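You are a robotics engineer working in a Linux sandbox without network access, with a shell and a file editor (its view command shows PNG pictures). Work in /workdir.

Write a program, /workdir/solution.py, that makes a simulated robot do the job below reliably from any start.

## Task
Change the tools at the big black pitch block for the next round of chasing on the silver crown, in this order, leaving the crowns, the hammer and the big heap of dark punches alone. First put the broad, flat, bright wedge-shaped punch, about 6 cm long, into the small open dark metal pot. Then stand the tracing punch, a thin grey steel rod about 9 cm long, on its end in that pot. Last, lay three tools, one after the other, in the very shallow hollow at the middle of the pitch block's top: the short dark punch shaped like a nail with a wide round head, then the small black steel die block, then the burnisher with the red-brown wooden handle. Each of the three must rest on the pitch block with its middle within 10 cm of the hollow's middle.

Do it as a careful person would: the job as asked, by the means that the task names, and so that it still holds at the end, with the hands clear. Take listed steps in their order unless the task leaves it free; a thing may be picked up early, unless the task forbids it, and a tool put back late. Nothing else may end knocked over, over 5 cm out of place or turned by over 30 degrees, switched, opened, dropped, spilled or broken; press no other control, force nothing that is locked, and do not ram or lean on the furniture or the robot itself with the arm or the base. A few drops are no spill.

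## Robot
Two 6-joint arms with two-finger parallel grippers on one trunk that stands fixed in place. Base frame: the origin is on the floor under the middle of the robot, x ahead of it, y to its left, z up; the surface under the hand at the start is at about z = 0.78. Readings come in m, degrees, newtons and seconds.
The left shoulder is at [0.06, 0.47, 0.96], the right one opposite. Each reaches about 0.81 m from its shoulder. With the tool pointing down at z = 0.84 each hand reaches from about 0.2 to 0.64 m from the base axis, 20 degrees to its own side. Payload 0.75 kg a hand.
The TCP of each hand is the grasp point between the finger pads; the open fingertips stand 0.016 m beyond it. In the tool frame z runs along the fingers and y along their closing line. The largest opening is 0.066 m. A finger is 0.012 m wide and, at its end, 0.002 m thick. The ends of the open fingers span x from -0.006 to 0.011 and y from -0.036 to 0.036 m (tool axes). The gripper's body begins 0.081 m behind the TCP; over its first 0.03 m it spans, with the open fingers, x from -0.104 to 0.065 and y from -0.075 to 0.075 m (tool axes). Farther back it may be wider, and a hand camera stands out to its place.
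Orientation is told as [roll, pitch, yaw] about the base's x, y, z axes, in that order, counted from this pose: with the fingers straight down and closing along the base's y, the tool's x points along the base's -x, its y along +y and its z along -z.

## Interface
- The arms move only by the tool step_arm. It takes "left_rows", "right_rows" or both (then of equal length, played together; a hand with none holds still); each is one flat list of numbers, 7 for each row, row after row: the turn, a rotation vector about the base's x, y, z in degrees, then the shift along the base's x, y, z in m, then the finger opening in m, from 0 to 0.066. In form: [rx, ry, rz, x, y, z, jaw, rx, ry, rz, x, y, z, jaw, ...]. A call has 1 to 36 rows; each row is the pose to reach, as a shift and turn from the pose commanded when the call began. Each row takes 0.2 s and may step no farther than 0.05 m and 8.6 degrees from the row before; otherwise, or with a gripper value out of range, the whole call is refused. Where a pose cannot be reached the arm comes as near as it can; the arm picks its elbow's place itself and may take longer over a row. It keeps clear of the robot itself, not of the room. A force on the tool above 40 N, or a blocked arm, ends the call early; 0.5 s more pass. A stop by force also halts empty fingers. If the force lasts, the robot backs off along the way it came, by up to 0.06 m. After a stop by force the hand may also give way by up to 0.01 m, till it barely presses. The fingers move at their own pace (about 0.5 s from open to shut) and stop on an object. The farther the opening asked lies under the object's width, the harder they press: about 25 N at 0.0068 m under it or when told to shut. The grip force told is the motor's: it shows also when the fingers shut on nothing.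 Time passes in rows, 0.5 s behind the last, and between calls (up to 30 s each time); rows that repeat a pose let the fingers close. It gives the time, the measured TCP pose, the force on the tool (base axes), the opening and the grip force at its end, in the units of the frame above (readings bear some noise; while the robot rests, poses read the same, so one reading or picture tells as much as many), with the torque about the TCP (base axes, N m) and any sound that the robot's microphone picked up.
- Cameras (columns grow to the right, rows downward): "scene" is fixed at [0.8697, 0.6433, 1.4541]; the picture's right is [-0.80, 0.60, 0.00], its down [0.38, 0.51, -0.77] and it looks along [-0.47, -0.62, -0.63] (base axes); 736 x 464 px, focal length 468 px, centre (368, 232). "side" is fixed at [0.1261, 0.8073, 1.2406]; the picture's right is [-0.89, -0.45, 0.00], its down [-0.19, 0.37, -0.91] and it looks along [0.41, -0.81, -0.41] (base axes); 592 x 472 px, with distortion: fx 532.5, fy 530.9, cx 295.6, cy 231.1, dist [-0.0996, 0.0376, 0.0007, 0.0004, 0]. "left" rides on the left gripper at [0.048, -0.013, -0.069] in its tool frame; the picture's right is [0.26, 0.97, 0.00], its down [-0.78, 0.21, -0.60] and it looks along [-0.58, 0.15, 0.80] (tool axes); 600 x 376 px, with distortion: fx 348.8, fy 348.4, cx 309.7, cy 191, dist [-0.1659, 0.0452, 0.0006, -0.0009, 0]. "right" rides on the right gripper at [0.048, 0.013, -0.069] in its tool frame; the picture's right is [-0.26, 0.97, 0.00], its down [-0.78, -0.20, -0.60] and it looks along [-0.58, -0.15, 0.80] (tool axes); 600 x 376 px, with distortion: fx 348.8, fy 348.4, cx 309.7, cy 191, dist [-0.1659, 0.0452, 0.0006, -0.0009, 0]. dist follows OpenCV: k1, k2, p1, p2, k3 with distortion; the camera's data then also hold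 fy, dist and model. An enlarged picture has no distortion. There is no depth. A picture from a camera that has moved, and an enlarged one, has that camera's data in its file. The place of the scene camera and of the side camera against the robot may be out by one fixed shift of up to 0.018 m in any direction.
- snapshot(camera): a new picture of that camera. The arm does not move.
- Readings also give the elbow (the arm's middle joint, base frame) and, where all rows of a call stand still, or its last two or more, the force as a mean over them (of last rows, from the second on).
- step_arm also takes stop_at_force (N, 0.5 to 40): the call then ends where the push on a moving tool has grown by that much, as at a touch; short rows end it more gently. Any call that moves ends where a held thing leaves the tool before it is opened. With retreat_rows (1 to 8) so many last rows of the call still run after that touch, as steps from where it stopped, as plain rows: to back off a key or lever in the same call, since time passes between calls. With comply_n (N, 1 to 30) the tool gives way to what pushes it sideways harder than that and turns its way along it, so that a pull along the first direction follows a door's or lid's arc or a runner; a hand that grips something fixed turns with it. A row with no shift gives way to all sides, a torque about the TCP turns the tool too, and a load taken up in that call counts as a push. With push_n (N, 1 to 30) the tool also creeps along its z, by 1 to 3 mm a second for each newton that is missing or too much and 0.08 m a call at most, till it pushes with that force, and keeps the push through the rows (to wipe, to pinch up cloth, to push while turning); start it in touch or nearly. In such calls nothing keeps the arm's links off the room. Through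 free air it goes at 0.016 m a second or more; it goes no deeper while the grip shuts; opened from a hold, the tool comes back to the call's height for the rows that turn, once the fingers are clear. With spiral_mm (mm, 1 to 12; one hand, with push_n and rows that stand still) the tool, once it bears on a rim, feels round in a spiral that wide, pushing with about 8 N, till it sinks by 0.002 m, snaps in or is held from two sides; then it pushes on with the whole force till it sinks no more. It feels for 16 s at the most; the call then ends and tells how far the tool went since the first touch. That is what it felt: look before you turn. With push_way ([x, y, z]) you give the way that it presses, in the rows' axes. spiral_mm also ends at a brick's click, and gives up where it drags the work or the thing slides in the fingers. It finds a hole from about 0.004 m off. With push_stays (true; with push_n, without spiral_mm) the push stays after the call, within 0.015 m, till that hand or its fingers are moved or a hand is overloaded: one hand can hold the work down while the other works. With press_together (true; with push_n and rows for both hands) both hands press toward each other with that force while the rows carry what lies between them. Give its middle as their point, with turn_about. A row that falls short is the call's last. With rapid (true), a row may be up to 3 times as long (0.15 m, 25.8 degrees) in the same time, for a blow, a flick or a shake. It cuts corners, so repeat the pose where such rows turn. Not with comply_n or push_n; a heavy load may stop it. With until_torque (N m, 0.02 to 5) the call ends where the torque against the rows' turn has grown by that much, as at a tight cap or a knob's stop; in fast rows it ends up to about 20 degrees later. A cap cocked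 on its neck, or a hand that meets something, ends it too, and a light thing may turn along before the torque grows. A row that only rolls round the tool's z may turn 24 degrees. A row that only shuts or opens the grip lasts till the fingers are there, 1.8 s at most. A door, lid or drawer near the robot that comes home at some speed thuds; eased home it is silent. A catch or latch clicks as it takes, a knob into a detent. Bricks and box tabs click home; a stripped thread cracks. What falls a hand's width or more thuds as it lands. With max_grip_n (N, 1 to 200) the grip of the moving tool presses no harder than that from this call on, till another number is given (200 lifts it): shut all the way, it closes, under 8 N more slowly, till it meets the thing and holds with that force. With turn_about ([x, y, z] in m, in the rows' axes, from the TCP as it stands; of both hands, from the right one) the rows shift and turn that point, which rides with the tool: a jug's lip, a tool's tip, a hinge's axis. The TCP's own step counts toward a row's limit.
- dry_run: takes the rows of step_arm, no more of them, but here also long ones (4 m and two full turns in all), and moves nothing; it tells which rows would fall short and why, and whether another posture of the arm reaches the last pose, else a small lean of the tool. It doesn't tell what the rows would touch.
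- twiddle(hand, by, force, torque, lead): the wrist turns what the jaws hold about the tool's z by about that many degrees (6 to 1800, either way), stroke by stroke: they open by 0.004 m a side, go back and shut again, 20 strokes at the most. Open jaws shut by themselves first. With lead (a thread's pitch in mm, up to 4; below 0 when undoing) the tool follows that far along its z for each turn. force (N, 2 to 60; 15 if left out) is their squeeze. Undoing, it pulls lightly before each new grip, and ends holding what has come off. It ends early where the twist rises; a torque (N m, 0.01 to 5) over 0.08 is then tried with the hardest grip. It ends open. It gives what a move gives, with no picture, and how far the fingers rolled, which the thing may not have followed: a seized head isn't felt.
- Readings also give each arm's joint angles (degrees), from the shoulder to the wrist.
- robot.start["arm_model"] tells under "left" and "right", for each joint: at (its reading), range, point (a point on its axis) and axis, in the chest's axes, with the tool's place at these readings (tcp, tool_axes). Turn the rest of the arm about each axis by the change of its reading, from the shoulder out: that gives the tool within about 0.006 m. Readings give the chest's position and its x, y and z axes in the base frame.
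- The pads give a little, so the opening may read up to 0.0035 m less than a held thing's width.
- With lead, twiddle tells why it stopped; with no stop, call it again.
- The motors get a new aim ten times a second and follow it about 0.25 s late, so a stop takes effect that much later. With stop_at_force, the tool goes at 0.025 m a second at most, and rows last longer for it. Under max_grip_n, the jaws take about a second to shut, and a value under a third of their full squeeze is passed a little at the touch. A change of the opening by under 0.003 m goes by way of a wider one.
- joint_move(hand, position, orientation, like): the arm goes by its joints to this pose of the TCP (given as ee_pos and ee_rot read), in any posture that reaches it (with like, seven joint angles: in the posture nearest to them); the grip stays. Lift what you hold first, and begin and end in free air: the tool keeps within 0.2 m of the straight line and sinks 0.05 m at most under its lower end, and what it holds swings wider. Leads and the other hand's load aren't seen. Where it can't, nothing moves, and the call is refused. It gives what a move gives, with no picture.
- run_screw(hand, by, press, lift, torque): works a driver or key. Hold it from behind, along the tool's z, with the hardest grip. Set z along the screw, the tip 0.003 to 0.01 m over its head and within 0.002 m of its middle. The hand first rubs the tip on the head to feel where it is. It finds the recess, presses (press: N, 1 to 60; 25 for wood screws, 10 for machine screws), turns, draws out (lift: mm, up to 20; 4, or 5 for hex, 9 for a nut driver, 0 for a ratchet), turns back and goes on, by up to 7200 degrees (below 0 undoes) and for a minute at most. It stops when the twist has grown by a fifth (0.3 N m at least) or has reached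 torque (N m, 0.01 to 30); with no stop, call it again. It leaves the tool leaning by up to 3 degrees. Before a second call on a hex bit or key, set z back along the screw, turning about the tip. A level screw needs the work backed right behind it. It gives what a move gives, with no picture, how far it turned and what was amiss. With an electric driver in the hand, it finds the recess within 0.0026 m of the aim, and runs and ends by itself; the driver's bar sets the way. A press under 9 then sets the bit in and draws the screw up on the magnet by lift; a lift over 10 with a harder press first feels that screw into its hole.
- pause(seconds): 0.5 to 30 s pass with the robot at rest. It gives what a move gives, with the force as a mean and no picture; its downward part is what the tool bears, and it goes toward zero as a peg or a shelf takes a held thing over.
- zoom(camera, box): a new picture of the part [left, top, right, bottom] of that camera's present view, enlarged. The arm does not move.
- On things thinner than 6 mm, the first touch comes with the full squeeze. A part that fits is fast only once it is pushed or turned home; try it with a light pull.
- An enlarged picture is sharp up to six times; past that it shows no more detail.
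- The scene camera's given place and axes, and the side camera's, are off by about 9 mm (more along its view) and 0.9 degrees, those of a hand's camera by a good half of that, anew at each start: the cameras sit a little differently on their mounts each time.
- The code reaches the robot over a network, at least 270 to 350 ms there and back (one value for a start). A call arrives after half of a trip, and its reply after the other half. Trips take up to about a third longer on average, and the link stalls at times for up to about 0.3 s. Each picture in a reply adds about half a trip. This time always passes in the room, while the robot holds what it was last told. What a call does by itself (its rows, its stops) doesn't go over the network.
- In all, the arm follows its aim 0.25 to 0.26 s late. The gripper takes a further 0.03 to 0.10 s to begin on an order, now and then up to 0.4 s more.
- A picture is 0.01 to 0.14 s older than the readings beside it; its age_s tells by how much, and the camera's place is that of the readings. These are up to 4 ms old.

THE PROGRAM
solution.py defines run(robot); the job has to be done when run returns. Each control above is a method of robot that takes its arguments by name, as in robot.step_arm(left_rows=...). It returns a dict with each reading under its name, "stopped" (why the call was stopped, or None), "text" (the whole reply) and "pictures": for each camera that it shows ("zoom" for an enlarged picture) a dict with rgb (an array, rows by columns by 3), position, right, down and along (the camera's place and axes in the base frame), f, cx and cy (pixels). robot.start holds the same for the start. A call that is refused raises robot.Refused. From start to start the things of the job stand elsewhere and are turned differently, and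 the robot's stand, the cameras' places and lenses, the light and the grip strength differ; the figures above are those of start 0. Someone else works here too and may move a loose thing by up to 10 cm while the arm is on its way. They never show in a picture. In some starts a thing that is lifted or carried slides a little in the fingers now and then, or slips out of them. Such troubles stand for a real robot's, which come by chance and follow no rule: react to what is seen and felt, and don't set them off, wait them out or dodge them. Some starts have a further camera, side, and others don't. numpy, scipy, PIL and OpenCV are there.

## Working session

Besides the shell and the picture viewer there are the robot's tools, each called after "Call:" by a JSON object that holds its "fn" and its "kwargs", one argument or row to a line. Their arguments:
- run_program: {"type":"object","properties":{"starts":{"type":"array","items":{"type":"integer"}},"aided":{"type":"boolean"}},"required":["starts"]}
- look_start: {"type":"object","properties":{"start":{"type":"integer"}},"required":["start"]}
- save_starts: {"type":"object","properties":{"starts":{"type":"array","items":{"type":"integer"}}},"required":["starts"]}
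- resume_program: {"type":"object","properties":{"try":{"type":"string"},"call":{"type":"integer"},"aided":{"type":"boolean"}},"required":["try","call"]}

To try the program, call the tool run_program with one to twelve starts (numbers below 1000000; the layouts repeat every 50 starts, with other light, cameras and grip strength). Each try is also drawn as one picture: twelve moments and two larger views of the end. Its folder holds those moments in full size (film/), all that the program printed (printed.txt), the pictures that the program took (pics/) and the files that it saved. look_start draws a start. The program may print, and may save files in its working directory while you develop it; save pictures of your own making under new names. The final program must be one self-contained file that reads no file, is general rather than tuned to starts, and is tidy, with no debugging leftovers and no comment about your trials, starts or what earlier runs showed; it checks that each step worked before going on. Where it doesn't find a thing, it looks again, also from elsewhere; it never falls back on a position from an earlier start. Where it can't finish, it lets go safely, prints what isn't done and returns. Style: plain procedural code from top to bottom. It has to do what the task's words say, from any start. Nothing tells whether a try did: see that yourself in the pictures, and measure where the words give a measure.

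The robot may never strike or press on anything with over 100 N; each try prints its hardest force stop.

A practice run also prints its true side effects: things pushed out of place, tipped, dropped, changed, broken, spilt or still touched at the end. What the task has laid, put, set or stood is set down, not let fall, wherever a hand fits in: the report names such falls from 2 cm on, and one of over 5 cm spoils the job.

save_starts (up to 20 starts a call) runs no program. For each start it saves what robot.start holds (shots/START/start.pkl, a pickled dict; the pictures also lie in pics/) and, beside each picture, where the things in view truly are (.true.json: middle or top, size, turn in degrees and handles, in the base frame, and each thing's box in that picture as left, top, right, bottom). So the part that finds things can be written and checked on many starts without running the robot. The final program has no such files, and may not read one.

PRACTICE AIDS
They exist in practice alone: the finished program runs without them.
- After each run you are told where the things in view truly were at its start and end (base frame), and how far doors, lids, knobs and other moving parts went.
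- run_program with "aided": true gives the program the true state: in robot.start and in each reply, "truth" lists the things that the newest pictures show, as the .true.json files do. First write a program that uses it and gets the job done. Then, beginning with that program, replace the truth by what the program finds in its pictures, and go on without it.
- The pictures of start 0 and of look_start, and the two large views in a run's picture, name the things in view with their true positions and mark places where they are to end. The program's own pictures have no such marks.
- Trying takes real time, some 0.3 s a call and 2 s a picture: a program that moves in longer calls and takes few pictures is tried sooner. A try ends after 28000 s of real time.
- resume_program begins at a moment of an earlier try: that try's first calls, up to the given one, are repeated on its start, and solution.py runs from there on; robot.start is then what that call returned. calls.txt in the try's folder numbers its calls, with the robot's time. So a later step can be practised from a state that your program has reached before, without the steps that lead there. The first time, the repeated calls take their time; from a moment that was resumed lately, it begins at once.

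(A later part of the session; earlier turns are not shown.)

View /workdir/m418.png

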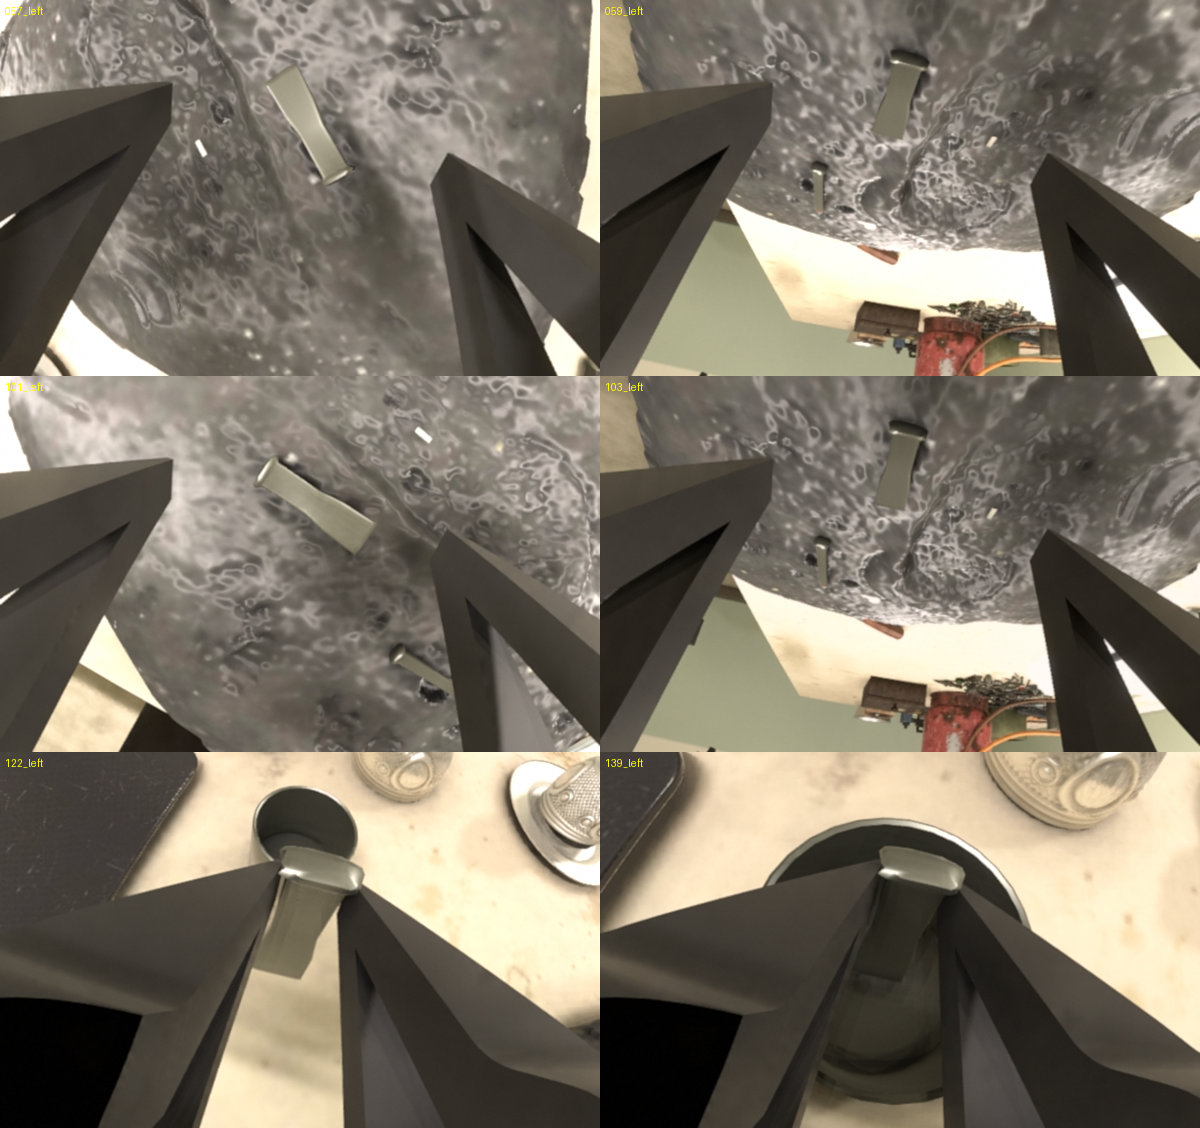

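```bash
cd /workdir && sed -n 985,1213p solution.py
```

```text
    costs = costs + hand_cost(job, pos[some], axes[some], jaw, points)
    return next((SimpleNamespace(cost=costs[i], pos=pos[some[i]], axes=axes[some[i]]) for i in cheapest(costs, 1)), None)


# ---------------------------------------------------------------- picking up and putting down

def forget(job, name, place):
    """Marks a thing's place as unknown; a search for it begins where it last was."""
    job.things.pop(name, None)
    job.lost_at[name] = np.array(place)


def still_holds(job, arm):
    """Whether the load is still between the fingers; notes where it was lost if it is not."""
    if arm.held and arm.width < 0.0015:
        print("The %s slipped out of the fingers." % arm.held.name)
        forget(job, arm.held.name, arm.pos + arm.axes @ arm.held.pos)
        arm.held = None
    return arm.held is not None


def is_found(job, name):
    """Whether a thing's place is known, after a search if need be."""
    return name in job.things or search(job, name, job.lost_at.get(name, job.block), True)


def pick_up(job, name, plan_put):
    """Finds a tool and lifts it. Returns the arm that holds it, or None."""
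    blocked = False
    for attempt in range(8):
        if not is_found(job, name):
            return None
        plan, place = plan_pick(job, name, plan_put), job.things[name].pose[:3]
        arm = plan.arm if plan else arm_for(job, place)
        if not see(job, look_at(job, arm, place, CLOSE_LOOK[name]), name):
            forget(job, name, place)
            continue
        plan = plan_pick(job, name, plan_put)
        if plan is None:
            if blocked:
                return None
            blocked = True
            look_for_neighbours(job, name)
        elif plan.arm is arm and grasp(job, name, plan, attempt % 2 == 0):
            return arm
    return None


def look_for_neighbours(job, name):
    """Seeks the things around a tool anew, since what seems to be in the way may have been moved or mistaken."""
    for other, thing in list(job.things.items()):
        if other != name and length(thing.pose[:2] - job.things[name].pose[:2]) < 0.15:
            search(job, other, thing.pose, False)


def lies_still(job, view, name):
    """Whether a thing shows where it was; only a steep view is fit to refine its pose."""
    place = job.things[name].pose[:3]
    for match in seek(job, view, name, place, 0.025):
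        steep = view.pos[2] - place[2] > 0.7 * length(view.pos - place)
        if off_sight(view, match.pose, place) < (0.007 if steep else 0.012):
            if steep:
                note(job, name, match, np.inf)
                calibrate(job)
            return True
    return False


def grasp(job, name, plan, wary):
    """Hovers, makes sure if wary that the thing still lies there, and grips it with the fingertips on the ground."""
    arm, axes, jaw = plan.arm, plan.axes, GRIPS[name][1]
    if not travel(job, arm, *hover_pose(grip_pose(job.things[name], plan.along, axes), axes), JAW_OPEN):
        return False
    if not lies_still(job, take_view(arm), name) and wary:
        return False
    thing = job.things[name]
    pos = grip_pose(thing, plan.along, axes)
    if go_straight(arm, pos + 0.032 * UP, axes, jaw) and feel_down(arm, pos, axes, 0.012, 0.018):
        # The touch tells the hand's height against the thing better than the readings do.
        held = hold_of(thing, plan.along, np.r_[arm.pos[:2], pos[2] + 0.7 * FEEL_STEP], arm.axes)
        set_jaw(arm, 0.0)
        if arm.width > 0.0025:
            arm.held, job.taken_from = held, (pos, axes)
            forget(job, name, thing.pose)
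            go_straight(arm, arm.pos + 0.04 * UP, axes, step=0.012)
            if still_holds(job, arm):
                return True
    set_jaw(arm, jaw)
    go_straight(arm, *hover_pose(pos, axes))
    return False


def carry(job, arm, pos, axes, straight=False):
    """Moves a held thing to a pose. Returns whether it got there."""
    for _ in range(3):
        arrived = go_straight(arm, pos, axes, step=0.015) if straight else travel(job, arm, pos, axes)
        if not arrived:
            set_jaw(arm, 0.0)
        if not still_holds(job, arm) or arrived:
            return arm.held is not None
    return False


def let_go(arm, name):
    """Parts the fingers a little and draws them back along themselves."""
    set_jaw(arm, max(GRIPS[name][2], arm.width + 0.008))
    arm.held = None
    go_straight(arm, arm.pos + 0.012 * UP - 0.05 * arm.axes[:, 2], arm.axes, step=0.012)


def set_down(job, arm, pos, axes, anyway=False):
    """Lays the held tool down at a pose by touch, or if need be anyway. Returns whether it was let go there."""
    held = arm.held
    touched = carry(job, arm, pos + 0.05 * UP, axes) and feel_down(arm, pos, axes, 0.024, 0.02)
    if not (still_holds(job, arm) and (touched or anyway)):
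        return False
    way = arm.axes @ held.axes[:, 0]
    job.things[held.name] = SimpleNamespace(name=held.name, sightings=[],
                                            pose=np.r_[arm.pos + arm.axes @ held.pos, np.degrees(np.arctan2(way[1], way[0]))])
    let_go(arm, held.name)
    return True


# ---------------------------------------------------------------- the job

def bring_to_pot(job, arm):
    """Carries the held punch near the pot and sights the pot from there. Returns the plan for standing it, or None."""
    for _ in range(5):
        planned, plan = job.things["pot"].pose[:3], plan_standing(job, arm, arm.held)
        if plan is None or not carry(job, arm, *pot_view_pose(job, arm, plan.axes)):
            return None
        if see(job, take_view(arm), "pot"):
            shift = job.things["pot"].pose[:3] - planned
            if length(shift) < 0.012:
                plan.pos = plan.pos + shift
                return plan
        elif not (search(job, "pot", planned, True) and still_holds(job, arm)):
            return None
    return None


def put_in_pot(job, arm):
    """Stands the held punch in the pot. Returns whether it is there afterwards."""
    held = arm.held
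    for wary in (True, False):
        plan = bring_to_pot(job, arm)
        if plan is None:
            return False
        to_wall = turn("z", plan.way)[:, 0]
        entry = plan.pos + 0.068 * UP - 0.01 * to_wall
        touched = carry(job, arm, entry, plan.axes, True) and feel_down(arm, plan.pos, plan.axes, 0.015, 0.018)
        if not still_holds(job, arm) or (touched and not (wary and misses_pot(job, take_view(arm)))):
            go_straight(arm, arm.pos + STANCES[held.name][2] * to_wall, arm.axes, step=0.003)
            points = carried(arm.pos, arm.axes, held_points(held))
            job.potted[held.name] = SimpleNamespace(way=plan.way, points=points - job.things["pot"].pose[:3])
            let_go(arm, held.name)
            go_straight(arm, *pot_view_pose(job, arm, plan.axes), JAW_OPEN)
            return stands_in_pot(job, arm, held.name, points[:4].mean(0))
        go_straight(arm, plan.pos + 0.068 * UP, plan.axes)
    return False


def stands_in_pot(job, arm, name, head):
    """Looks for the head of a punch that was let go in the pot. Returns False if the punch is found to lie outside it."""
    pot = job.things["pot"].pose[:3]
    if head_shows(job, take_view(arm), head) or head_shows(job, look_at(job, arm, pot, CLOSE_LOOK["pot"]), head):
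        return True
    if search(job, name, pot, False):
        del job.potted[name]
        return False
    print("The %s was let go in the pot, but cannot be made out there." % name)
    return True


def rests_in_hollow(job, name):
    """Looks for a tool that was set down in the hollow. Returns False if it is found to lie outside it."""
    place = job.things[name].pose[:3]
    if not (see(job, look_at(job, arm_for(job, place), place, CLOSE_LOOK[name]), name) or search(job, name, place, False)):
        print("The %s was set down in the hollow, but cannot be made out there." % name)
    return length(job.things[name].pose[:2] - job.block[:2]) < 0.093


def lay_in_hollow(job, arm):
    """Lays the held tool in the hollow. Returns whether it rests there afterwards."""
    name = arm.held.name
    for _ in range(2):
        plan = arm.held and plan_laying(job, arm, arm.held)
        if plan and set_down(job, arm, plan.pos, plan.axes):
            return rests_in_hollow(job, name)
    return False


STEPS = {"broad punch": (plan_standing, put_in_pot), "tracing punch": (plan_standing, put_in_pot),
         "nail punch": (plan_laying, lay_in_hollow), "die block": (plan_laying, lay_in_hollow), "burnisher": (plan_laying, lay_in_hollow)}


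def do_step(job, name):
    """Brings one tool to its place, anew where that went wrong. Returns whether it is there; the hands end empty."""
    plan_put, put = STEPS[name]
    for _ in range(5):
        if name in STANCES and not is_found(job, "pot"):
            return False
        arm = pick_up(job, name, plan_put)
        if arm and put(job, arm):
            return True
        if not arm and name in STANCES and name in job.things:
            # A punch that lies so that no grip can stand it up is first laid where there is room.
            arm = pick_up(job, name, plan_laying)
            if arm:
                lay_in_hollow(job, arm)
        if not arm:
            return False
        if arm.held:
            set_down(job, arm, *job.taken_from, anyway=True)
    return False


def run(robot):
    """Surveys the bench, does the steps in their order, makes sure the laid tools stayed, and clears the hands."""
    job = SimpleNamespace(arms=[make_arm(robot, "left"), make_arm(robot, "right")], block=None, things={}, records=[], potted={},
                          lost_at={}, taken_from=None, specks=np.zeros((0, 3)))
    survey(job)
    to_do = list(STEPS)
    while to_do and do_step(job, to_do[0]):
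        to_do.pop(0)
    to_do = to_do or [name for name in list(BERTHS)[:-1] if not (rests_in_hollow(job, name) or do_step(job, name))]
    for arm in job.arms:
        park(job, arm)
    print("Not done: " + ", ".join(to_do) if to_do else "All tools are changed.")
```

```bash
cd /workdir && sed -n 1,216p solution.py; cat tools/build.sh
```

```text
"""Changes the chasing tools at the pitch block: two punches into the pot, three tools into the hollow."""
from types import SimpleNamespace

import cv2
import numpy as np
from scipy import ndimage
from scipy.optimize import least_squares, minimize
from scipy.spatial import cKDTree
from scipy.spatial.transform import Rotation

UP = np.array([0.0, 0.0, 1.0])
TOOL_DOWN = np.diag([-1.0, 1.0, -1.0])
TOOL_AHEAD = np.array([[0.0, 0.0, 1.0], [0.0, 1.0, 0.0], [-1.0, 0.0, 0.0]])
JOINT_LOW = np.array([-120.0, 12.0, 16.0, -125.0, 14.0, -168.0])
JOINT_HIGH = np.array([120.0, 150.0, 150.0, 125.0, 119.0, 168.0])
JAW_OPEN = 0.066
FINGERTIP = np.array([0.0025, 0.0, 0.016])
FEEL_STEP = 0.0025


# ---------------------------------------------------------------- arms

def turn(names, *degrees):
    """Rotation matrices for turns about the named axes, each about the axis as turned so far."""
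    result = np.eye(3)
    for name, angle in zip(names, degrees):
        i = "xyz".index(name)
        j, k = (i + 1) % 3, (i + 2) % 3
        cos, sin = np.cos(np.radians(angle)), np.sin(np.radians(angle))
        step = np.zeros(np.shape(angle) + (3, 3))
        step[..., i, i], step[..., j, j], step[..., k, k], step[..., k, j], step[..., j, k] = 1, cos, cos, sin, -sin
        result = result @ step
    return result


def turned(axes, vectors):
    return (axes @ np.asarray(vectors)[..., None])[..., 0]


def back(axes):
    return np.swapaxes(axes, -1, -2)


def length(vectors):
    return np.linalg.norm(vectors, axis=-1)


def combinations(*choices):
    return [grid.ravel() for grid in np.meshgrid(*choices, indexing="ij")]


def tool_axes(heading, tilt, roll=0.0):
    """Fingers tilted from straight down toward a heading, then rolled about themselves."""
    return turn("zyz", heading, -np.asarray(tilt), roll) @ TOOL_DOWN


def forward(arm, q):
    """TCP and tool axes for the angles q = (heading, upper arm's rise, elbow's bend, forearm roll, wrist pitch, roll)."""
    upper = turn("zy", q[..., 0], -q[..., 1])
    fore = upper @ turn("y", q[..., 2])
    axes = fore @ turn("xyx", q[..., 3], q[..., 4], q[..., 5]) @ TOOL_AHEAD
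    return arm.shoulder + arm.links[0] * upper[..., 0] + arm.links[1] * fore[..., 0] + arm.links[2] * axes[..., 2], axes


def inverse(arm, pos, axes):
    """The angles that reach these poses with the elbow up and the wrist bent down."""
    upper, fore, hand = arm.links
    wrist = pos - hand * axes[..., 2] - arm.shoulder
    span = length(wrist)
    heading = np.degrees(np.arctan2(wrist[..., 1], wrist[..., 0]))
    bend = np.arccos(np.clip((span ** 2 - upper ** 2 - fore ** 2) / (2 * upper * fore), -1, 1))
    rise = np.degrees(np.arcsin(wrist[..., 2] / span) + np.arctan2(fore * np.sin(bend), upper + fore * np.cos(bend)))
    bend = np.degrees(bend)
    m = back(turn("zy", heading, bend - rise)) @ axes @ TOOL_AHEAD.T
    wrist_angles = np.degrees([np.arctan2(m[..., 1, 0], -m[..., 2, 0]), np.arccos(np.clip(m[..., 0, 0], -1, 1)),
                               np.arctan2(m[..., 0, 1], m[..., 0, 2])])
    return np.stack([heading, rise, bend, *wrist_angles], -1)


def joint_margin(q):
    return np.minimum(q - JOINT_LOW, JOINT_HIGH - q).min(-1)


def make_arm(robot, name):
    """An arm's state. Its errors are six joint offsets, then the turn and the shift of its camera; calibrate finds them."""
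    model, pic = robot.start["arm_model"][name], robot.start["pictures"][name]
    shoulder, elbow, wrist = (np.array(model["point"][i]) for i in (1, 3, 5))
    arm = SimpleNamespace(robot=robot, name=name, side=1 if name == "left" else -1, shoulder=shoulder + robot.start["chest position"],
                          links=length([elbow - shoulder, wrist - elbow, model["tcp"] - wrist]), errors=np.zeros(12),
                          jaw=JAW_OPEN, held=None)
    read_arm(arm, robot.start)
    arm.camera_axes = arm.axes.T @ np.array([pic["right"], pic["down"], pic["along"]]).T
    arm.camera_told = arm.axes.T @ (pic["position"] - arm.pos)
    arm.camera_pos = arm.camera_told
    command_present_pose(arm)
    return arm


def read_arm(arm, reply):
    axes = turn("zyx", *reply[arm.name + "_ee_rot"][::-1]) @ TOOL_DOWN
    arm.told = inverse(arm, np.array(reply[arm.name + "_ee_pos"]), axes)
    arm.width = reply[arm.name + "_grip_width"]
    arm.push = reply[arm.name + "_ft_force"][2]
    correct_arm(arm)


def correct_arm(arm):
    arm.q = arm.told + arm.errors[:6]
    arm.pos, arm.axes = forward(arm, arm.q)


def command(arm, control, **arguments):
    """Makes a call that moves an arm, and takes its readings. Returns what cut it short, or None."""
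    try:
        reply = control(**arguments)
    except arm.robot.Refused as refusal:
        return str(refusal) or "refused"
    read_arm(arm, reply)
    return reply["stopped"] or next((key for key in reply if "out of reach" in key), None)


def command_present_pose(arm):
    """Rows count from the pose last commanded, so that pose has to be a known one."""
    arm.sent = arm.told.copy()
    pos, axes = forward(arm, arm.sent)
    angles = Rotation.from_matrix(axes @ TOOL_DOWN).as_euler("xyz", degrees=True)
    command(arm, arm.robot.joint_move, hand=arm.name, position=pos.tolist(), orientation=angles.tolist())


def send(arm, aims, jaw):
    """Plays joint aims as rows. Returns whether all of them ran."""
    for first in range(0, len(aims), 36):
        part = aims[first:first + 36]
        (pos, axes), (from_pos, from_axes) = forward(arm, part), forward(arm, arm.sent)
        spin = Rotation.from_matrix(axes @ from_axes.T).as_rotvec(degrees=True)
        rows = np.c_[spin, pos - from_pos, np.full(len(pos), jaw)]
        trouble = command(arm, arm.robot.step_arm, **{arm.name + "_rows": rows.ravel().tolist()})
        arm.jaw, arm.sent = jaw, part[-1]
        if trouble:
            print("The %s arm stopped: %s" % (arm.name, trouble))
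            command_present_pose(arm)
            return False
    return True


def friction_lead(arm, q, way):
    """How far each joint's aim must lie ahead of it for it to move the given way, in degrees."""
    reach = length((forward(arm, q)[0] - arm.shoulder)[:2])
    return np.where(way > 0, [0.14, 0.05 + 4.3 * reach, 0.0, 0.15, 0.3, 0.15], [-0.14, reach - 0.4, -0.75, -0.25, -0.45, -0.15])


def follow(arm, path, jaw=None, step=0.035):
    """Runs through joint angles in rows of at most one step, making up for the joints' friction."""
    aims, at = [arm.sent], arm.q
    for q in path:
        moving = np.abs(q - at) > 0.1
        aims.append(np.where(moving, q - arm.errors[:6] + friction_lead(arm, q, q - at), aims[-1]))
        at = np.where(moving, q, at)
    aims = np.array(aims)
    pos, axes = forward(arm, aims)
    spin = np.degrees(Rotation.from_matrix(axes[1:] @ back(axes[:-1])).magnitude())
    cost = np.max([length(np.diff(pos, axis=0)) / step, spin / 7.0, np.abs(np.diff(aims, axis=0)).max(1) / 9.0], 0)
    time = np.r_[0, np.cumsum(cost + 1e-6)]
    ticks = np.linspace(0, time[-1], int(time[-1]) + 2)[1:]
    rows = np.array([np.interp(ticks, time, aims[:, j]) for j in range(6)]).T
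    return send(arm, np.r_[rows, rows[-1:]], arm.jaw if jaw is None else jaw)


def go_straight(arm, pos, axes, jaw=None, step=0.02):
    share = np.linspace(0, 1, 11)[1:, None]
    spin = Rotation.from_matrix(axes @ arm.axes.T).as_rotvec()
    path = inverse(arm, arm.pos + share * (pos - arm.pos), Rotation.from_rotvec(share * spin).as_matrix() @ arm.axes)
    return follow(arm, np.clip(path, JOINT_LOW - 4, JOINT_HIGH + 4), jaw, step)


def set_jaw(arm, jaw):
    return send(arm, np.array([arm.sent] * 4), jaw)


def feel_down(arm, pos, axes, above, beyond):
    """Lowers the tool in small steps till it bears on something near a pose, and eases off. Returns whether it does.

    The shoulder does the lowering and no joint turns back, so friction stays the same and a halt means a touch.
    """
    goal, wrist = inverse(arm, pos, axes), pos - arm.links[2] * axes[:, 2] - arm.shoulder
    swing = wrist * wrist[2] - UP * (wrist @ wrist)
    step = inverse(arm, pos - FEEL_STEP * swing / swing[2], axes) - goal
    run_up = goal - np.outer(above / FEEL_STEP + np.arange(3, -1, -1), step)
    if not (go_straight(arm, *forward(arm, run_up[0]), step=0.012) and follow(arm, run_up[1:], step=0.012)):
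        return False
    heights, pushes = [arm.pos[2] - pos[2]], [arm.push]
    while heights[-1] > -beyond:
        if not send(arm, (arm.sent + step)[None], arm.jaw):
            return abs(arm.pos[2] - pos[2]) < 2 * FEEL_STEP
        heights.append(arm.pos[2] - pos[2])
        pushes.append(arm.push)
        halted = len(heights) > 3 and heights[-4] - heights[-1] < 0.0015
        if halted or (pushes[-1] - np.median(pushes[:-1]) > 6 and heights[-2] - heights[-1] < 0.001):
            lost = np.sum(1 + np.diff(heights[-4:]) / FEEL_STEP)
            send(arm, (arm.sent - (lost + 1) * step)[None], arm.jaw)
            return heights[-1] < above + 2 * FEEL_STEP
    return False


# ---------------------------------------------------------------- shapes

BENCH = 0.78
HOLLOW = 0.843
BLOCK_TOP = 0.851
POT_RADIUS, POT_HEIGHT, POT_DEPTH = 0.031, 0.055, 0.051
ROUND = [(1, 0.2), (0.85, 0.57), (0.57, 0.85), (0.2, 1)]
SQUARE = [(1, 0.65), (0.75, 1)]
BLOCK_RADII = np.array([201, 200, 196, 194, 196, 200, 206, 215, 226, 240, 259, 274, 270, 254, 245, 243, 246, 254, 262,
                        274, 290, 304, 308, 301, 290, 276, 264, 238, 208, 196, 199, 207, 207, 206, 205, 204, 201]) / 1000
BLOCK_INSETS, BLOCK_LEVELS = np.array([0, 0.0005, 0.005, 0.016, 0.034, 0.06]), np.array([BENCH, 0.803, 0.815, 0.83, 0.841, BLOCK_TOP])

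#!/bin/bash
cd /workdir; cat src/*.py > solution.py
[ -n "$1" ] && cat exp/$1.py >> solution.py
python -c "import ast;ast.parse(open('solution.py').read())" && wc -l solution.py
```

```bash
cd /workdir && sed -n 530,682p solution.py
```

```text
# ---------------------------------------------------------------- room for the hand

HAND_BODY = np.transpose(combinations([-0.104, -0.05, 0.01, 0.065], [-0.075, -0.025, 0.025, 0.075], [-0.081, -0.15]))
HAND_BODY = np.r_[HAND_BODY, [[0.052, 0, -0.06]]]


def fingertip_corners(jaw):
    return FINGERTIP + np.transpose(combinations([-0.005, 0.005], [-jaw / 2 - 0.002, jaw / 2 + 0.002], [0]))


def carried(pos, axes, points):
    """Points that ride with the tool, in the base frame."""
    return pos[..., None, :] + points @ back(axes)


def held_points(held):
    return held.pos + surface_points(held.name) @ held.axes.T


def hand_points(arm):
    """The outermost points of a hand and its load, in the tool frame."""
    return np.r_[HAND_BODY, fingertip_corners(JAW_OPEN), held_points(arm.held) if arm.held else np.zeros((0, 3))]


def surface_points(name):
    rings = SHAPES[name]
    if name == "burnisher":
        rings = np.r_[rings, [rings[-1] * (0, 0.2, 0.2) + (0.078, 0, -0.005)]]
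    steps = [np.linspace(a, b, int(length(a[0] - b[0]) / 0.008) + 2) for a, b in zip(rings[:-1, ::2], rings[1:, ::2])]
    return np.concatenate(steps).reshape(-1, 3)


def headroom(job, points):
    """How far the lowest of some points stays above the block, the pot with its punches, and flat things on the bench."""
    if job.block is None:
        return points[..., 2].min(-1) - 0.87
    roof = np.where(inside_block(job.block, points) > -0.012, 0.859, 0.802)
    if "pot" in job.things:
        roof = np.where(length(points[..., :2] - job.things["pot"].pose[:2]) < 0.055, 0.865, roof)
    return (points[..., 2] - roof).min(-1)


def obstacles(job, near, but):
    """Points on the block's sides and on the loose things around a place."""
    angles = np.arange(0, 360, 2.0)
    radii = np.interp(angles, np.linspace(0, 360, len(BLOCK_RADII)), BLOCK_RADII)[:, None] - BLOCK_INSETS[:4]
    sides = turn("z", angles)[:, None, :, 0] * radii[..., None] + BLOCK_LEVELS[:4, None] * UP
    clouds = [placed(sides, job.block).reshape(-1, 3), job.specks]
    clouds += [placed(surface_points(name), thing.pose) for name, thing in job.things.items() if name != but]
    clouds += [job.things["pot"].pose[:3] + stance.points for stance in job.potted.values()]
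    points = np.concatenate(clouds)
    return points[length(points - near) < 0.2]


def hand_gap(pos, axes, jaw, points):
    """How far the fingers and the hand's body stay from obstacle points."""
    x, y, z = np.moveaxis((points - pos[..., None, :]) @ axes, -1, 0)
    behind = FINGERTIP[2] - z
    outside = lambda *sides: length(np.maximum(np.stack(sides, -1), 0)) + np.minimum(np.max(sides, 0), 0)
    fingers = outside(-behind, np.abs(x - FINGERTIP[0]) - 0.005 - 0.25 * behind, np.abs(y) - jaw / 2 - 0.002 - 0.45 * behind, behind - 0.1)
    body = outside(z + 0.081, x - 0.065, -0.104 - x, np.abs(y) - 0.075, -0.25 - z)
    return np.minimum(fingers, body - 0.005).min(-1, initial=1.0)


def shortfall(value, wanted, least):
    """A cost that is nil from the wanted value up, 1 at the least one, and endless below it."""
    return np.where(value < least, np.inf, (np.maximum(wanted - value, 0) / (wanted - least)) ** 2)


def reach_cost(arm, *poses):
    """The cost of some poses that follow each other closely: joints need room, and a stretched arm reads false forces."""
    qs = np.array([inverse(arm, pos, axes) for pos, axes in poses])
    cost = shortfall(joint_margin(qs).min(0), 14, 0) + 3 * shortfall(qs[..., 2].min(0), 42, JOINT_LOW[2])
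    return np.where(np.ptp(qs, axis=0).max(-1) < 90, cost, np.inf)


def hand_cost(job, pos, axes, jaw, points):
    return (3 * shortfall(hand_gap(pos, axes, jaw, points), 0.018, 0.002)
            + shortfall(headroom(job, carried(pos, axes, HAND_BODY)), 0.02, 0.002))


def cheapest(costs, count):
    order = np.argsort(costs)[:count]
    return order[np.isfinite(costs[order])]


def travel(job, arm, pos, axes, jaw=None):
    """Goes up, across and down to a pose, as high as the hand and its load need."""
    points, share = hand_points(arm), np.linspace(0, 1, 31)[:, None]

    def upright(at, at_axes):
        lift = np.clip(0.88 - carried(at, at_axes, points)[:, 2].min(), 0, 0.11)
        return np.clip(inverse(arm, at + share[::5] * lift * UP, at_axes), JOINT_LOW - 4, JOINT_HIGH + 4)

    rise, sink = upright(arm.pos, arm.axes), upright(pos, axes)[::-1]
    for bump in range(0, 33, 2):
        across = rise[-1] + share * (sink[0] - rise[-1]) + np.sin(np.pi * share) * [0, bump, 0, 0, 0, 0]
        room = headroom(job, carried(*forward(arm, across), points))
        if room.min() >= min(room[0], room[-1], 0.025) - 0.003:
            break
    return follow(arm, np.r_[rise[1:], across[1:], sink[1:]], jaw, 0.025 if arm.held else 0.04)


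def park(job, arm):
    """Takes an arm to its own side, clear of the bench and of the other arm."""
    pos = arm.shoulder + (0.27, -0.03 * arm.side, 0.08)
    if length(arm.pos - pos) > 0.03:
        travel(job, arm, pos, tool_axes(0, 10))


def free_way(job, arm):
    park(job, job.arms[arm is job.arms[0]])


def facing(arm, target, distance, axes, loaded):
    """The TCP from which the camera sees a target between the open fingers, or clear above loaded ones."""
    sight = (-0.28, 0.07 * arm.side, 0.96) if loaded else (-0.45, 0.12 * arm.side, 0.885)
    return target - axes @ (distance * np.array(sight) + arm.camera_pos)


def viewpoint(job, arm, target, distance, roll=None):
    """The cost and the pose of the best place from which the hand's camera looks steeply at a target."""
    outward = np.degrees(np.arctan2(*(target - arm.shoulder)[1::-1]))
    heading, tilt, rolls = combinations(outward + np.arange(-60, 61, 20), np.arange(-20, 56, 7.5), np.arange(-160, 181, 20))
    axes = tool_axes(heading, tilt, rolls)
    pos = facing(arm, target, distance, axes, arm.held)
    q, steepness = inverse(arm, pos, axes), (pos + axes @ arm.camera_pos - target)[:, 2] / distance
    cost = (5 * (1 - steepness) + np.abs(q - arm.q).max(-1) / 150 + shortfall(joint_margin(q), 12, 0)
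            + shortfall(headroom(job, carried(pos, axes, hand_points(arm))), 0.04, 0.02)
            + shortfall(length(pos[:, :2]), 0.33, 0.27) + (0 if roll is None else np.abs(q[:, 5] - roll) / 25))
    best = np.argmin(cost)
    return cost[best], pos[best], axes[best]


def look_at(job, arm, target, distance, roll=None):
    """Takes a view of a target, from farther off where there is no room. Returns None if it is out of reach."""
    for farther in (0, 0.06, 0.14):
        cost, pos, axes = viewpoint(job, arm, np.array(target), distance + farther, roll)
        if np.isfinite(cost):
            free_way(job, arm)
            travel(job, arm, pos, axes, None if arm.held else JAW_OPEN)
            return take_view(arm)
    return None


# ---------------------------------------------------------------- where things are

ERROR_SPREAD = np.array([1.2, 0.8, 0.9, 2.5, 1.6, 2.2, 0.5, 0.5, 0.5, 1.0, 0.7, 1.5])
STEEL_TOOLS = ("broad punch", "tracing punch", "nail punch", "die block")
# What looks like a steel tool but lies farther than this from its last place belongs to the heap.
FARTHEST_STRAY = 0.55
CLOSE_LOOK = {"pot": 0.2, "broad punch": 0.19, "tracing punch": 0.19, "nail punch": 0.19, "die block": 0.19, "burnisher": 0.25}
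```

```bash
cd /workdir && sed -n 884,987p solution.py; cat tools/replay.py; ls tools exp
```

```text
# ---------------------------------------------------------------- choosing grips and places

# Where along a tool it may be gripped, the best place first, how wide the jaws come for it, and how wide they part to let it go.
GRIPS = {"broad punch": ([-0.020], 0.034, 0.026), "tracing punch": ([-0.022], 0.026, 0.024), "nail punch": ([0.001], 0.028, 0.023),
         "die block": ([0.0], 0.04, 0.032), "burnisher": ([-0.02, -0.005, -0.05], 0.036, 0.027)}
# How far from the pot's middle a punch's foot is set, by how many degrees it leans toward the wall, and how far it is then
# slid that way. A rod that falls the last bit onto the rim skids on its tip, so it has to rest there before it is let go.
STANCES = {"broad punch": (0.008, 10, 0.0), "tracing punch": (0.0202, 8, 0.005)}
# How far from the hollow's middle, toward the arm that brings it, a tool is best laid; the one that rolls gets the middle.
BERTHS = {"nail punch": 0.0, "die block": 0.05, "burnisher": 0.04}


def grip_pose(thing, along, axes):
    """The TCP that has the fingertips on the ground on both sides of a lying thing, so far along it."""
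    grip = placed(np.multiply.outer(along, [1, 0, 0]), thing.pose)
    lowest_corner = carried(np.zeros(3), axes, fingertip_corners(GRIPS[thing.name][1]) - FINGERTIP)[..., 2].min(-1)
    tip_z = thing.pose[2] + SHAPES[thing.name][..., 2].min() - lowest_corner
    depth = ((tip_z - grip[..., 2]) / axes[..., 2, 2])[..., None]
    return grip + axes[..., 2] * depth - axes @ FINGERTIP


def hover_pose(pos, axes):
    return pos + 0.016 * UP - 0.075 * axes[..., 2] + 0.02 * axes[..., 0], axes


def hold_of(thing, along, pos, axes):
    """A thing's pose in the tool frame, once the closing fingers have centred and squared it."""
    lying = axes.T @ turn("z", thing.pose[3])
    side = np.abs(lying[1, :2]).argmax()
    squared = Rotation.align_vectors([[0, np.sign(lying[1, side]), 0]], [lying[:, side]])[0].as_matrix() @ lying
    grip = np.array([along, 0, 0])
    return SimpleNamespace(name=thing.name, axes=squared, pos=(placed(grip, thing.pose) - pos) @ axes * (1, 0, 1) - squared @ grip)


def plan_pick(job, name, plan_put):
    """The arm, the place along a thing and the tool axes for picking it up so that it can be put down well, or None."""
    thing, (grips, jaw, _) = job.things[name], GRIPS[name]
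    quarters, skews = range(0, 360, 90 if name == "die block" else 180), [-20, 0, 20] if name == "nail punch" else [0]
    along, quarter, skew, side, tilt, roll = combinations(grips, quarters, skews, range(-30, 31, 10), range(0, 52, 6), [0, 180])
    axes = turn("zxyz", thing.pose[3] + quarter + skew, side, -tilt, roll) @ TOOL_DOWN
    pos = grip_pose(thing, along, axes)
    points = obstacles(job, thing.pose[:3], name)
    plans = []
    for arm in job.arms:
        costs = ((skew / 15) ** 2 + (side / 8) ** 2 + (tilt / 60) ** 2 + 0.2 * (quarter % 180 > 0) + 0.8 * (along != grips[0])
                 + reach_cost(arm, (pos, axes), hover_pose(pos, axes)))
        some = cheapest(costs, 1000)
        costs[some] += hand_cost(job, pos[some], axes[some], jaw, points)
        for i in some[cheapest(costs[some], 400)]:
            if plans and costs[i] > min(plan.cost for plan in plans):
                break
            put = plan_put(job, arm, hold_of(thing, along[i], pos[i], axes[i]))
            if put:
                plans.append(SimpleNamespace(cost=costs[i] + put.cost, arm=arm, along=along[i], axes=axes[i]))
    return min(plans, key=lambda plan: plan.cost, default=None)


def pot_view_pose(job, arm, axes):
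    return facing(arm, job.things["pot"].pose[:3], 0.23, axes, True), axes


def plan_standing(job, arm, held):
    """The pose that stands a held punch on its tip in the pot, leaning toward a free part of the wall, or None."""
    pot, (foot, lean, _) = job.things["pot"].pose[:3], STANCES[held.name]
    way, spin = combinations(range(0, 360, 10), [-20, 0, 20, 160, 180, 200])
    standing = turn("zyx", way, 90 + lean, spin)
    tip = SHAPES[held.name][-1].mean(0)
    axes = standing @ (held.axes @ turn("y", np.degrees(np.arctan2(-tip[2], tip[0])))).T
    feet = pot - POT_DEPTH * UP + foot * turn("z", way)[:, :, 0]
    pos = feet - axes @ (held.pos + held.axes @ tip)
    costs = (reach_cost(arm, (pos, axes), (pos + 0.065 * UP, axes), pot_view_pose(job, arm, axes))
             + 2 * np.sin(np.radians(spin)) ** 2 + np.where((axes[:, 2, 0] > 0) & (axes[:, 2, 2] < -0.4), 0, 3))
    for other in job.potted.values():
        costs += 8 * shortfall(np.abs((way - other.way + 180) % 360 - 180), 180, 80)
    some = cheapest(costs, 60)
    costs = costs[some] + hand_cost(job, pos[some], axes[some], GRIPS[held.name][2], obstacles(job, pot, held.name))
    return next((SimpleNamespace(cost=costs[i], pos=pos[some[i]], axes=axes[some[i]], way=way[some[i]]) for i in cheapest(costs, 1)), None)


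def plan_laying(job, arm, held):
    """The pose that lays a held tool on a free spot of the hollow, a punch for the pot with its head toward the arm, or None."""
    across, along, yaw, pitch = combinations(np.arange(-0.03, 0.031, 0.01), np.arange(-0.06, 0.071, 0.01), range(0, 360, 15),
                                             [-14, 0, 14] if held.name in ("nail punch", "die block") else [0])
    axes = turn("z", yaw) @ held.axes.T @ turn("y", pitch)
    spots = placed(np.c_[across, along, np.full(len(yaw), HOLLOW)], job.block)
    own, jaw = held_points(held), GRIPS[held.name][2]
    pos = spots - axes @ held.pos
    pos[:, 2] = HOLLOW - (axes[:, 2] @ np.r_[own, fingertip_corners(0.015)].T).min(1)
    wanted = job.block[:2] + (0, arm.side * BERTHS.get(held.name, 0))
    costs = ((length(spots[:, :2] - wanted) / 0.05) ** 2 + (across / 0.05) ** 2 + (pitch / 16) ** 2
             + reach_cost(arm, (pos, axes), (pos + 0.04 * UP, axes)))
    if held.name in STANCES:
        outward = job.block[:3] - arm_for(job, job.things["pot"].pose).shoulder * (1, 1, 0)
        costs += 20 * (1 - turn("z", yaw)[:, :, 0] @ outward / length(outward))
    points = obstacles(job, spots[0], held.name)
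    points = points[inside_block(job.block, points) > 0.03]
    some = cheapest(costs, 500)
    gaps = cKDTree(np.r_[points[:, :2], [[9, 9]]]).query(carried(pos[some], axes[some], own[::3])[..., :2])[0].min(1)
    costs = costs[some] + 4 * shortfall(gaps, 0.028, 0.005)
    some, costs = some[cheapest(costs, 60)], costs[cheapest(costs, 60)]
    costs = costs + hand_cost(job, pos[some], axes[some], jaw, points)
    return next((SimpleNamespace(cost=costs[i], pos=pos[some[i]], axes=axes[some[i]]) for i in cheapest(costs, 1)), None)

"""replays the pictures of a clean run through the survey: python tools/replay.py runs/050_start46"""
exec(open('tools/t6.py').read().split("if __name__")[0])
import os,re
np.set_printoptions(precision=1,suppress=True)
def pics_of(run):
    out=[]
    for f in sorted(glob.glob(run+'/pics/*.json')):
        n,cam=os.path.basename(f)[:-5].split('_')
        if cam in('left','right') and int(n)>0:
            p=json.load(open(f));p={k:np.array(v) if isinstance(v,list) else v for k,v in p.items()}
            p['rgb']=cv2.imread(f[:-4]+'png')[...,::-1].copy();out.append((int(n),cam,p))
    return out
def replay(run):
    s=int(run.split('start')[1]);d=pickle.load(open(f'shots/{s%50}/start.pkl','rb'));P=pics_of(run)
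    rb=Fake(d);job=SimpleNamespace(arms=[make_arm(rb,'left'),make_arm(rb,'right')],block=None,things={},records=[],potted={},lost_at={},taken_from=None,specks=np.zeros((0,3)))
    it=iter(P)
    def la(job,arm,*a):
        n,cam,p=next(it);assert cam==arm.name;v=make_view(arm,p);v.tag=n;return v
    globals()['look_at']=la
    survey(job)
    return job,list(it),truejob(s%50)
def show(job,tj):
    for n,t in job.things.items(): print('  ',n,t.pose*[1000,1000,1000,1],'true',tj.things[n].pose*[1000,1000,1000,1],[(s.view.tag,round(s.score,2)) for s in t.sightings])
    print('   block',job.block*[1000,1000,1000,1],tj.block*1000,len(job.specks))
if __name__=='__main__':
    job,rest,tj=replay(sys.argv[1]);show(job,tj)
    n,cam,p=rest[-1];v=make_view(job.arms[cam=='right'],p);v.tag=n
    name=sys.argv[2]
    for k in('broad punch','tracing punch'): job.things.pop(k)
    print(plan_pick(job,name,plan_laying) is not None, see(job,v,name));show(job,tj);print(plan_pick(job,name,plan_laying) is not None)
exp:
dbg.py
e1.py
e2.py
e3.py
e4.py
e5.py
rel.py
trouble.py
two.py

tools:
an1.py
an10.py
an11.py
an12.py
an13.py
an2.py
an3.py
an4.py
an5.py
an6.py
an7.py
an8.py
an9.py
bench1.py
bench2.py
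build.sh
c1.py
c2.py
common.py
dev.py
dist.py
ends.py
fd.py
glint.py
glint2.py
glint3.py
inhand.py
kin.py
lastviews.py
layouts.py
mont.py
mp.py
old_a.py
old_b.py
pnp.py
potviews.py
pv.py
rel.py
replay.py
replay_all.py
rim.py
rod.py
rodsteps.py
slides.py
snaps.py
stance.py
stress.py
sum.py
summ.py
surv.py
t1.py
t10.py
t11.py
t12.py
t2.py
t3.py
t4.py
t5.py
t6.py
t7.py
t8.py
toy.py
toy2.py
tr.py
trouble.sh
v1.py
```

```bash
cd /workdir; cat tools/t6.py; cat tools/stress.py; nproc
```

```text
exec(open('tools/dev.py').read())
np.set_printoptions(precision=0)
def truejob(s):
    d=pickle.load(open(f'shots/{s}/start.pkl','rb'));rb=Fake(d)
    T={t['name']:t for f in glob.glob(f'shots/{s}/pics/*.true.json') for t in json.load(open(f))['things'] if 'centre' in t}
    hol=[t for t in json.load(open(f'shots/{s}/pics/000_scene.true.json'))['things'] if t['name']=='pitch block hollow'][0]['top']
    job=SimpleNamespace(arms=[make_arm(rb,'left'),make_arm(rb,'right')],block=np.r_[hol[:2],0,0],things={},records=[],potted={},lost_at={})
    job.specks=np.array(hol)+[[-.011,.033+d,0] for d in(-.006,0,.006)]
    for n in SHAPES:
        t=T[NAMES[n]];job.things[n]=SimpleNamespace(name=n,pose=np.r_[t['centre'],t['yaw']])
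    job.things['pot'].pose[2]=.835
    return job
def desc(a): z=a[:,2];return '%4.0f/%2.0f/%s s%2.0f'%(np.degrees(np.arctan2(z[1],z[0])),np.degrees(np.arccos(-z[2])),'U' if a[2,0]>0 else 'D',np.degrees(np.arcsin(abs(a[2,1]))))
def dry(job,verbose=True):
    out=[]
    for name,(pp,_) in STEPS.items():
        t=time.time();p=plan_pick(job,name,pp);t=time.time()-t
        if not p: out.append('%s NONE'%name[:4]);job.things.pop(name);continue
        th=job.things.pop(name);pos=grip_pose(th,p.along,p.axes);h=hold_of(th,p.along,pos,p.axes);put=pp(job,p.arm,h)
        s='%s %s%.0f %.1f+%.1f %s>%s'%(name[:4],p.arm.name[0],p.along*1000,p.cost-put.cost,put.cost,desc(p.axes),desc(put.axes))
        if pp is plan_standing: job.potted[name]=SimpleNamespace(way=put.way,points=carried(put.pos,put.axes,held_points(h))-job.things['pot'].pose[:3]);s+=' w%d'%put.way
        else:
            m=put.pos+put.axes@h.pos;w=put.axes@h.axes[:,0];job.things[name]=SimpleNamespace(name=name,pose=np.r_[m,np.degrees(np.arctan2(w[1],w[0]))]);s+=str((m-job.block[:3])[:2]*1000)
        out.append(s+(' %.0fs'%t if t>3 else ''))
    return out
if __name__=='__main__':
    for s in map(int,sys.argv[1:]): print(s,' | '.join(dry(truejob(s))))
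"""planner stress: python tools/stress.py belief|moved [names]"""
exec(open('tools/t6.py').read().split("if __name__")[0])
import multiprocessing as mp,inspect
np.set_printoptions(precision=0,suppress=True)
def moved(job,name,rng):
    th=job.things[name];was=inside_block(job.block,th.pose[:3])>0
    for _ in range(500):
        p=th.pose.copy();p[:3]+=rng.uniform(.04,.1)*turn('z',rng.uniform(0,360))[:,0];p[3]+=rng.uniform(-30,30)
        pts=placed(surface_points(name),p);ins=inside_block(job.block,pts)
        if (ins.min()<.05 if was else ins.max()>-.012) or pts[:,0].min()<job.block[0]-.275: continue
        if name!='burnisher' and pts[:,1].max()>job.block[1]+.49: continue
        o=np.concatenate([placed(surface_points(n),t.pose) for n,t in job.things.items() if n!=name])
        if cKDTree(o[:,:2]).query(pts[:,:2])[0].min()<.015 or (name!='pot' and length(p[:2]-job.things['pot'].pose[:2])<.05): continue
        if was: p[2]=rest_height(job,name,p[:3])
        th.pose=p;return
def hold(th,p):
    if hasattr(p,'along'):
        return hold_of(th,p.along,grip_pose(th,p.along,p.axes),p.axes)
    return hold_of(th,grip_pose(th,p.axes,GRIPS[th.name][1]),p.axes)
def one(a):
    s,name,k=a;job=truejob(s);rng=np.random.default_rng(s*100+k*7+len(name));out=[]
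    shift=np.array([[.012,0],[-.01,0],[.006,.009],[.006,-.009]])[k%4] if name=='belief' else rng.normal(0,.004,2)
    if name!='belief': moved(job,name,rng)
    for t in job.things.values(): t.pose[:2]+=shift+rng.normal(0,.002,2)
    job.block[:2]+=shift+rng.normal(0,.003,2);job.specks[:,:2]+=shift
    pose={n:t.pose*[1000,1000,1000,1] for n,t in job.things.items()}
    for n,(pp,_) in STEPS.items():
        p=plan_pick(job,n,pp)
        if not p and n in STANCES:
            q=plan_pick(job,n,plan_laying)
            if q:
                th=job.things[n];h=hold(th,q);put=plan_laying(job,q.arm,h);w=put.axes@h.axes[:,0]
                th.pose=np.r_[put.pos+put.axes@h.pos,np.degrees(np.arctan2(w[1],w[0]))];p=plan_pick(job,n,pp);out.append(n[:4]+' relaid')
        if not p: out.append('%s NONE %s'%(n[:4],pose[n]));job.things.pop(n);continue
        if p.cost>9: out.append('%s %.0f'%(n[:4],p.cost))
        th=job.things.pop(n);h=hold(th,p);put=pp(job,p.arm,h)
        if pp is plan_standing: job.potted[n]=SimpleNamespace(way=put.way,points=carried(put.pos,put.axes,held_points(h))-job.things['pot'].pose[:3])
        else:
            m=put.pos+put.axes@h.pos;w=put.axes@h.axes[:,0];job.things[n]=SimpleNamespace(name=n,pose=np.r_[m,np.degrees(np.arctan2(w[1],w[0]))])
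    return '%d/%d %s %s: %s'%(s,k,name,pose.get(name,''),' | '.join(out)) if out else None
if __name__=='__main__':
    reps=int(sys.argv[1]);jobs=[(s,n,k) for n in sys.argv[2:] for s in range(50) for k in range(reps)]
    with mp.Pool(2) as P:
        for o in P.imap(one,jobs):
            if o: print(o,flush=True)
    print(len(jobs))
2
```

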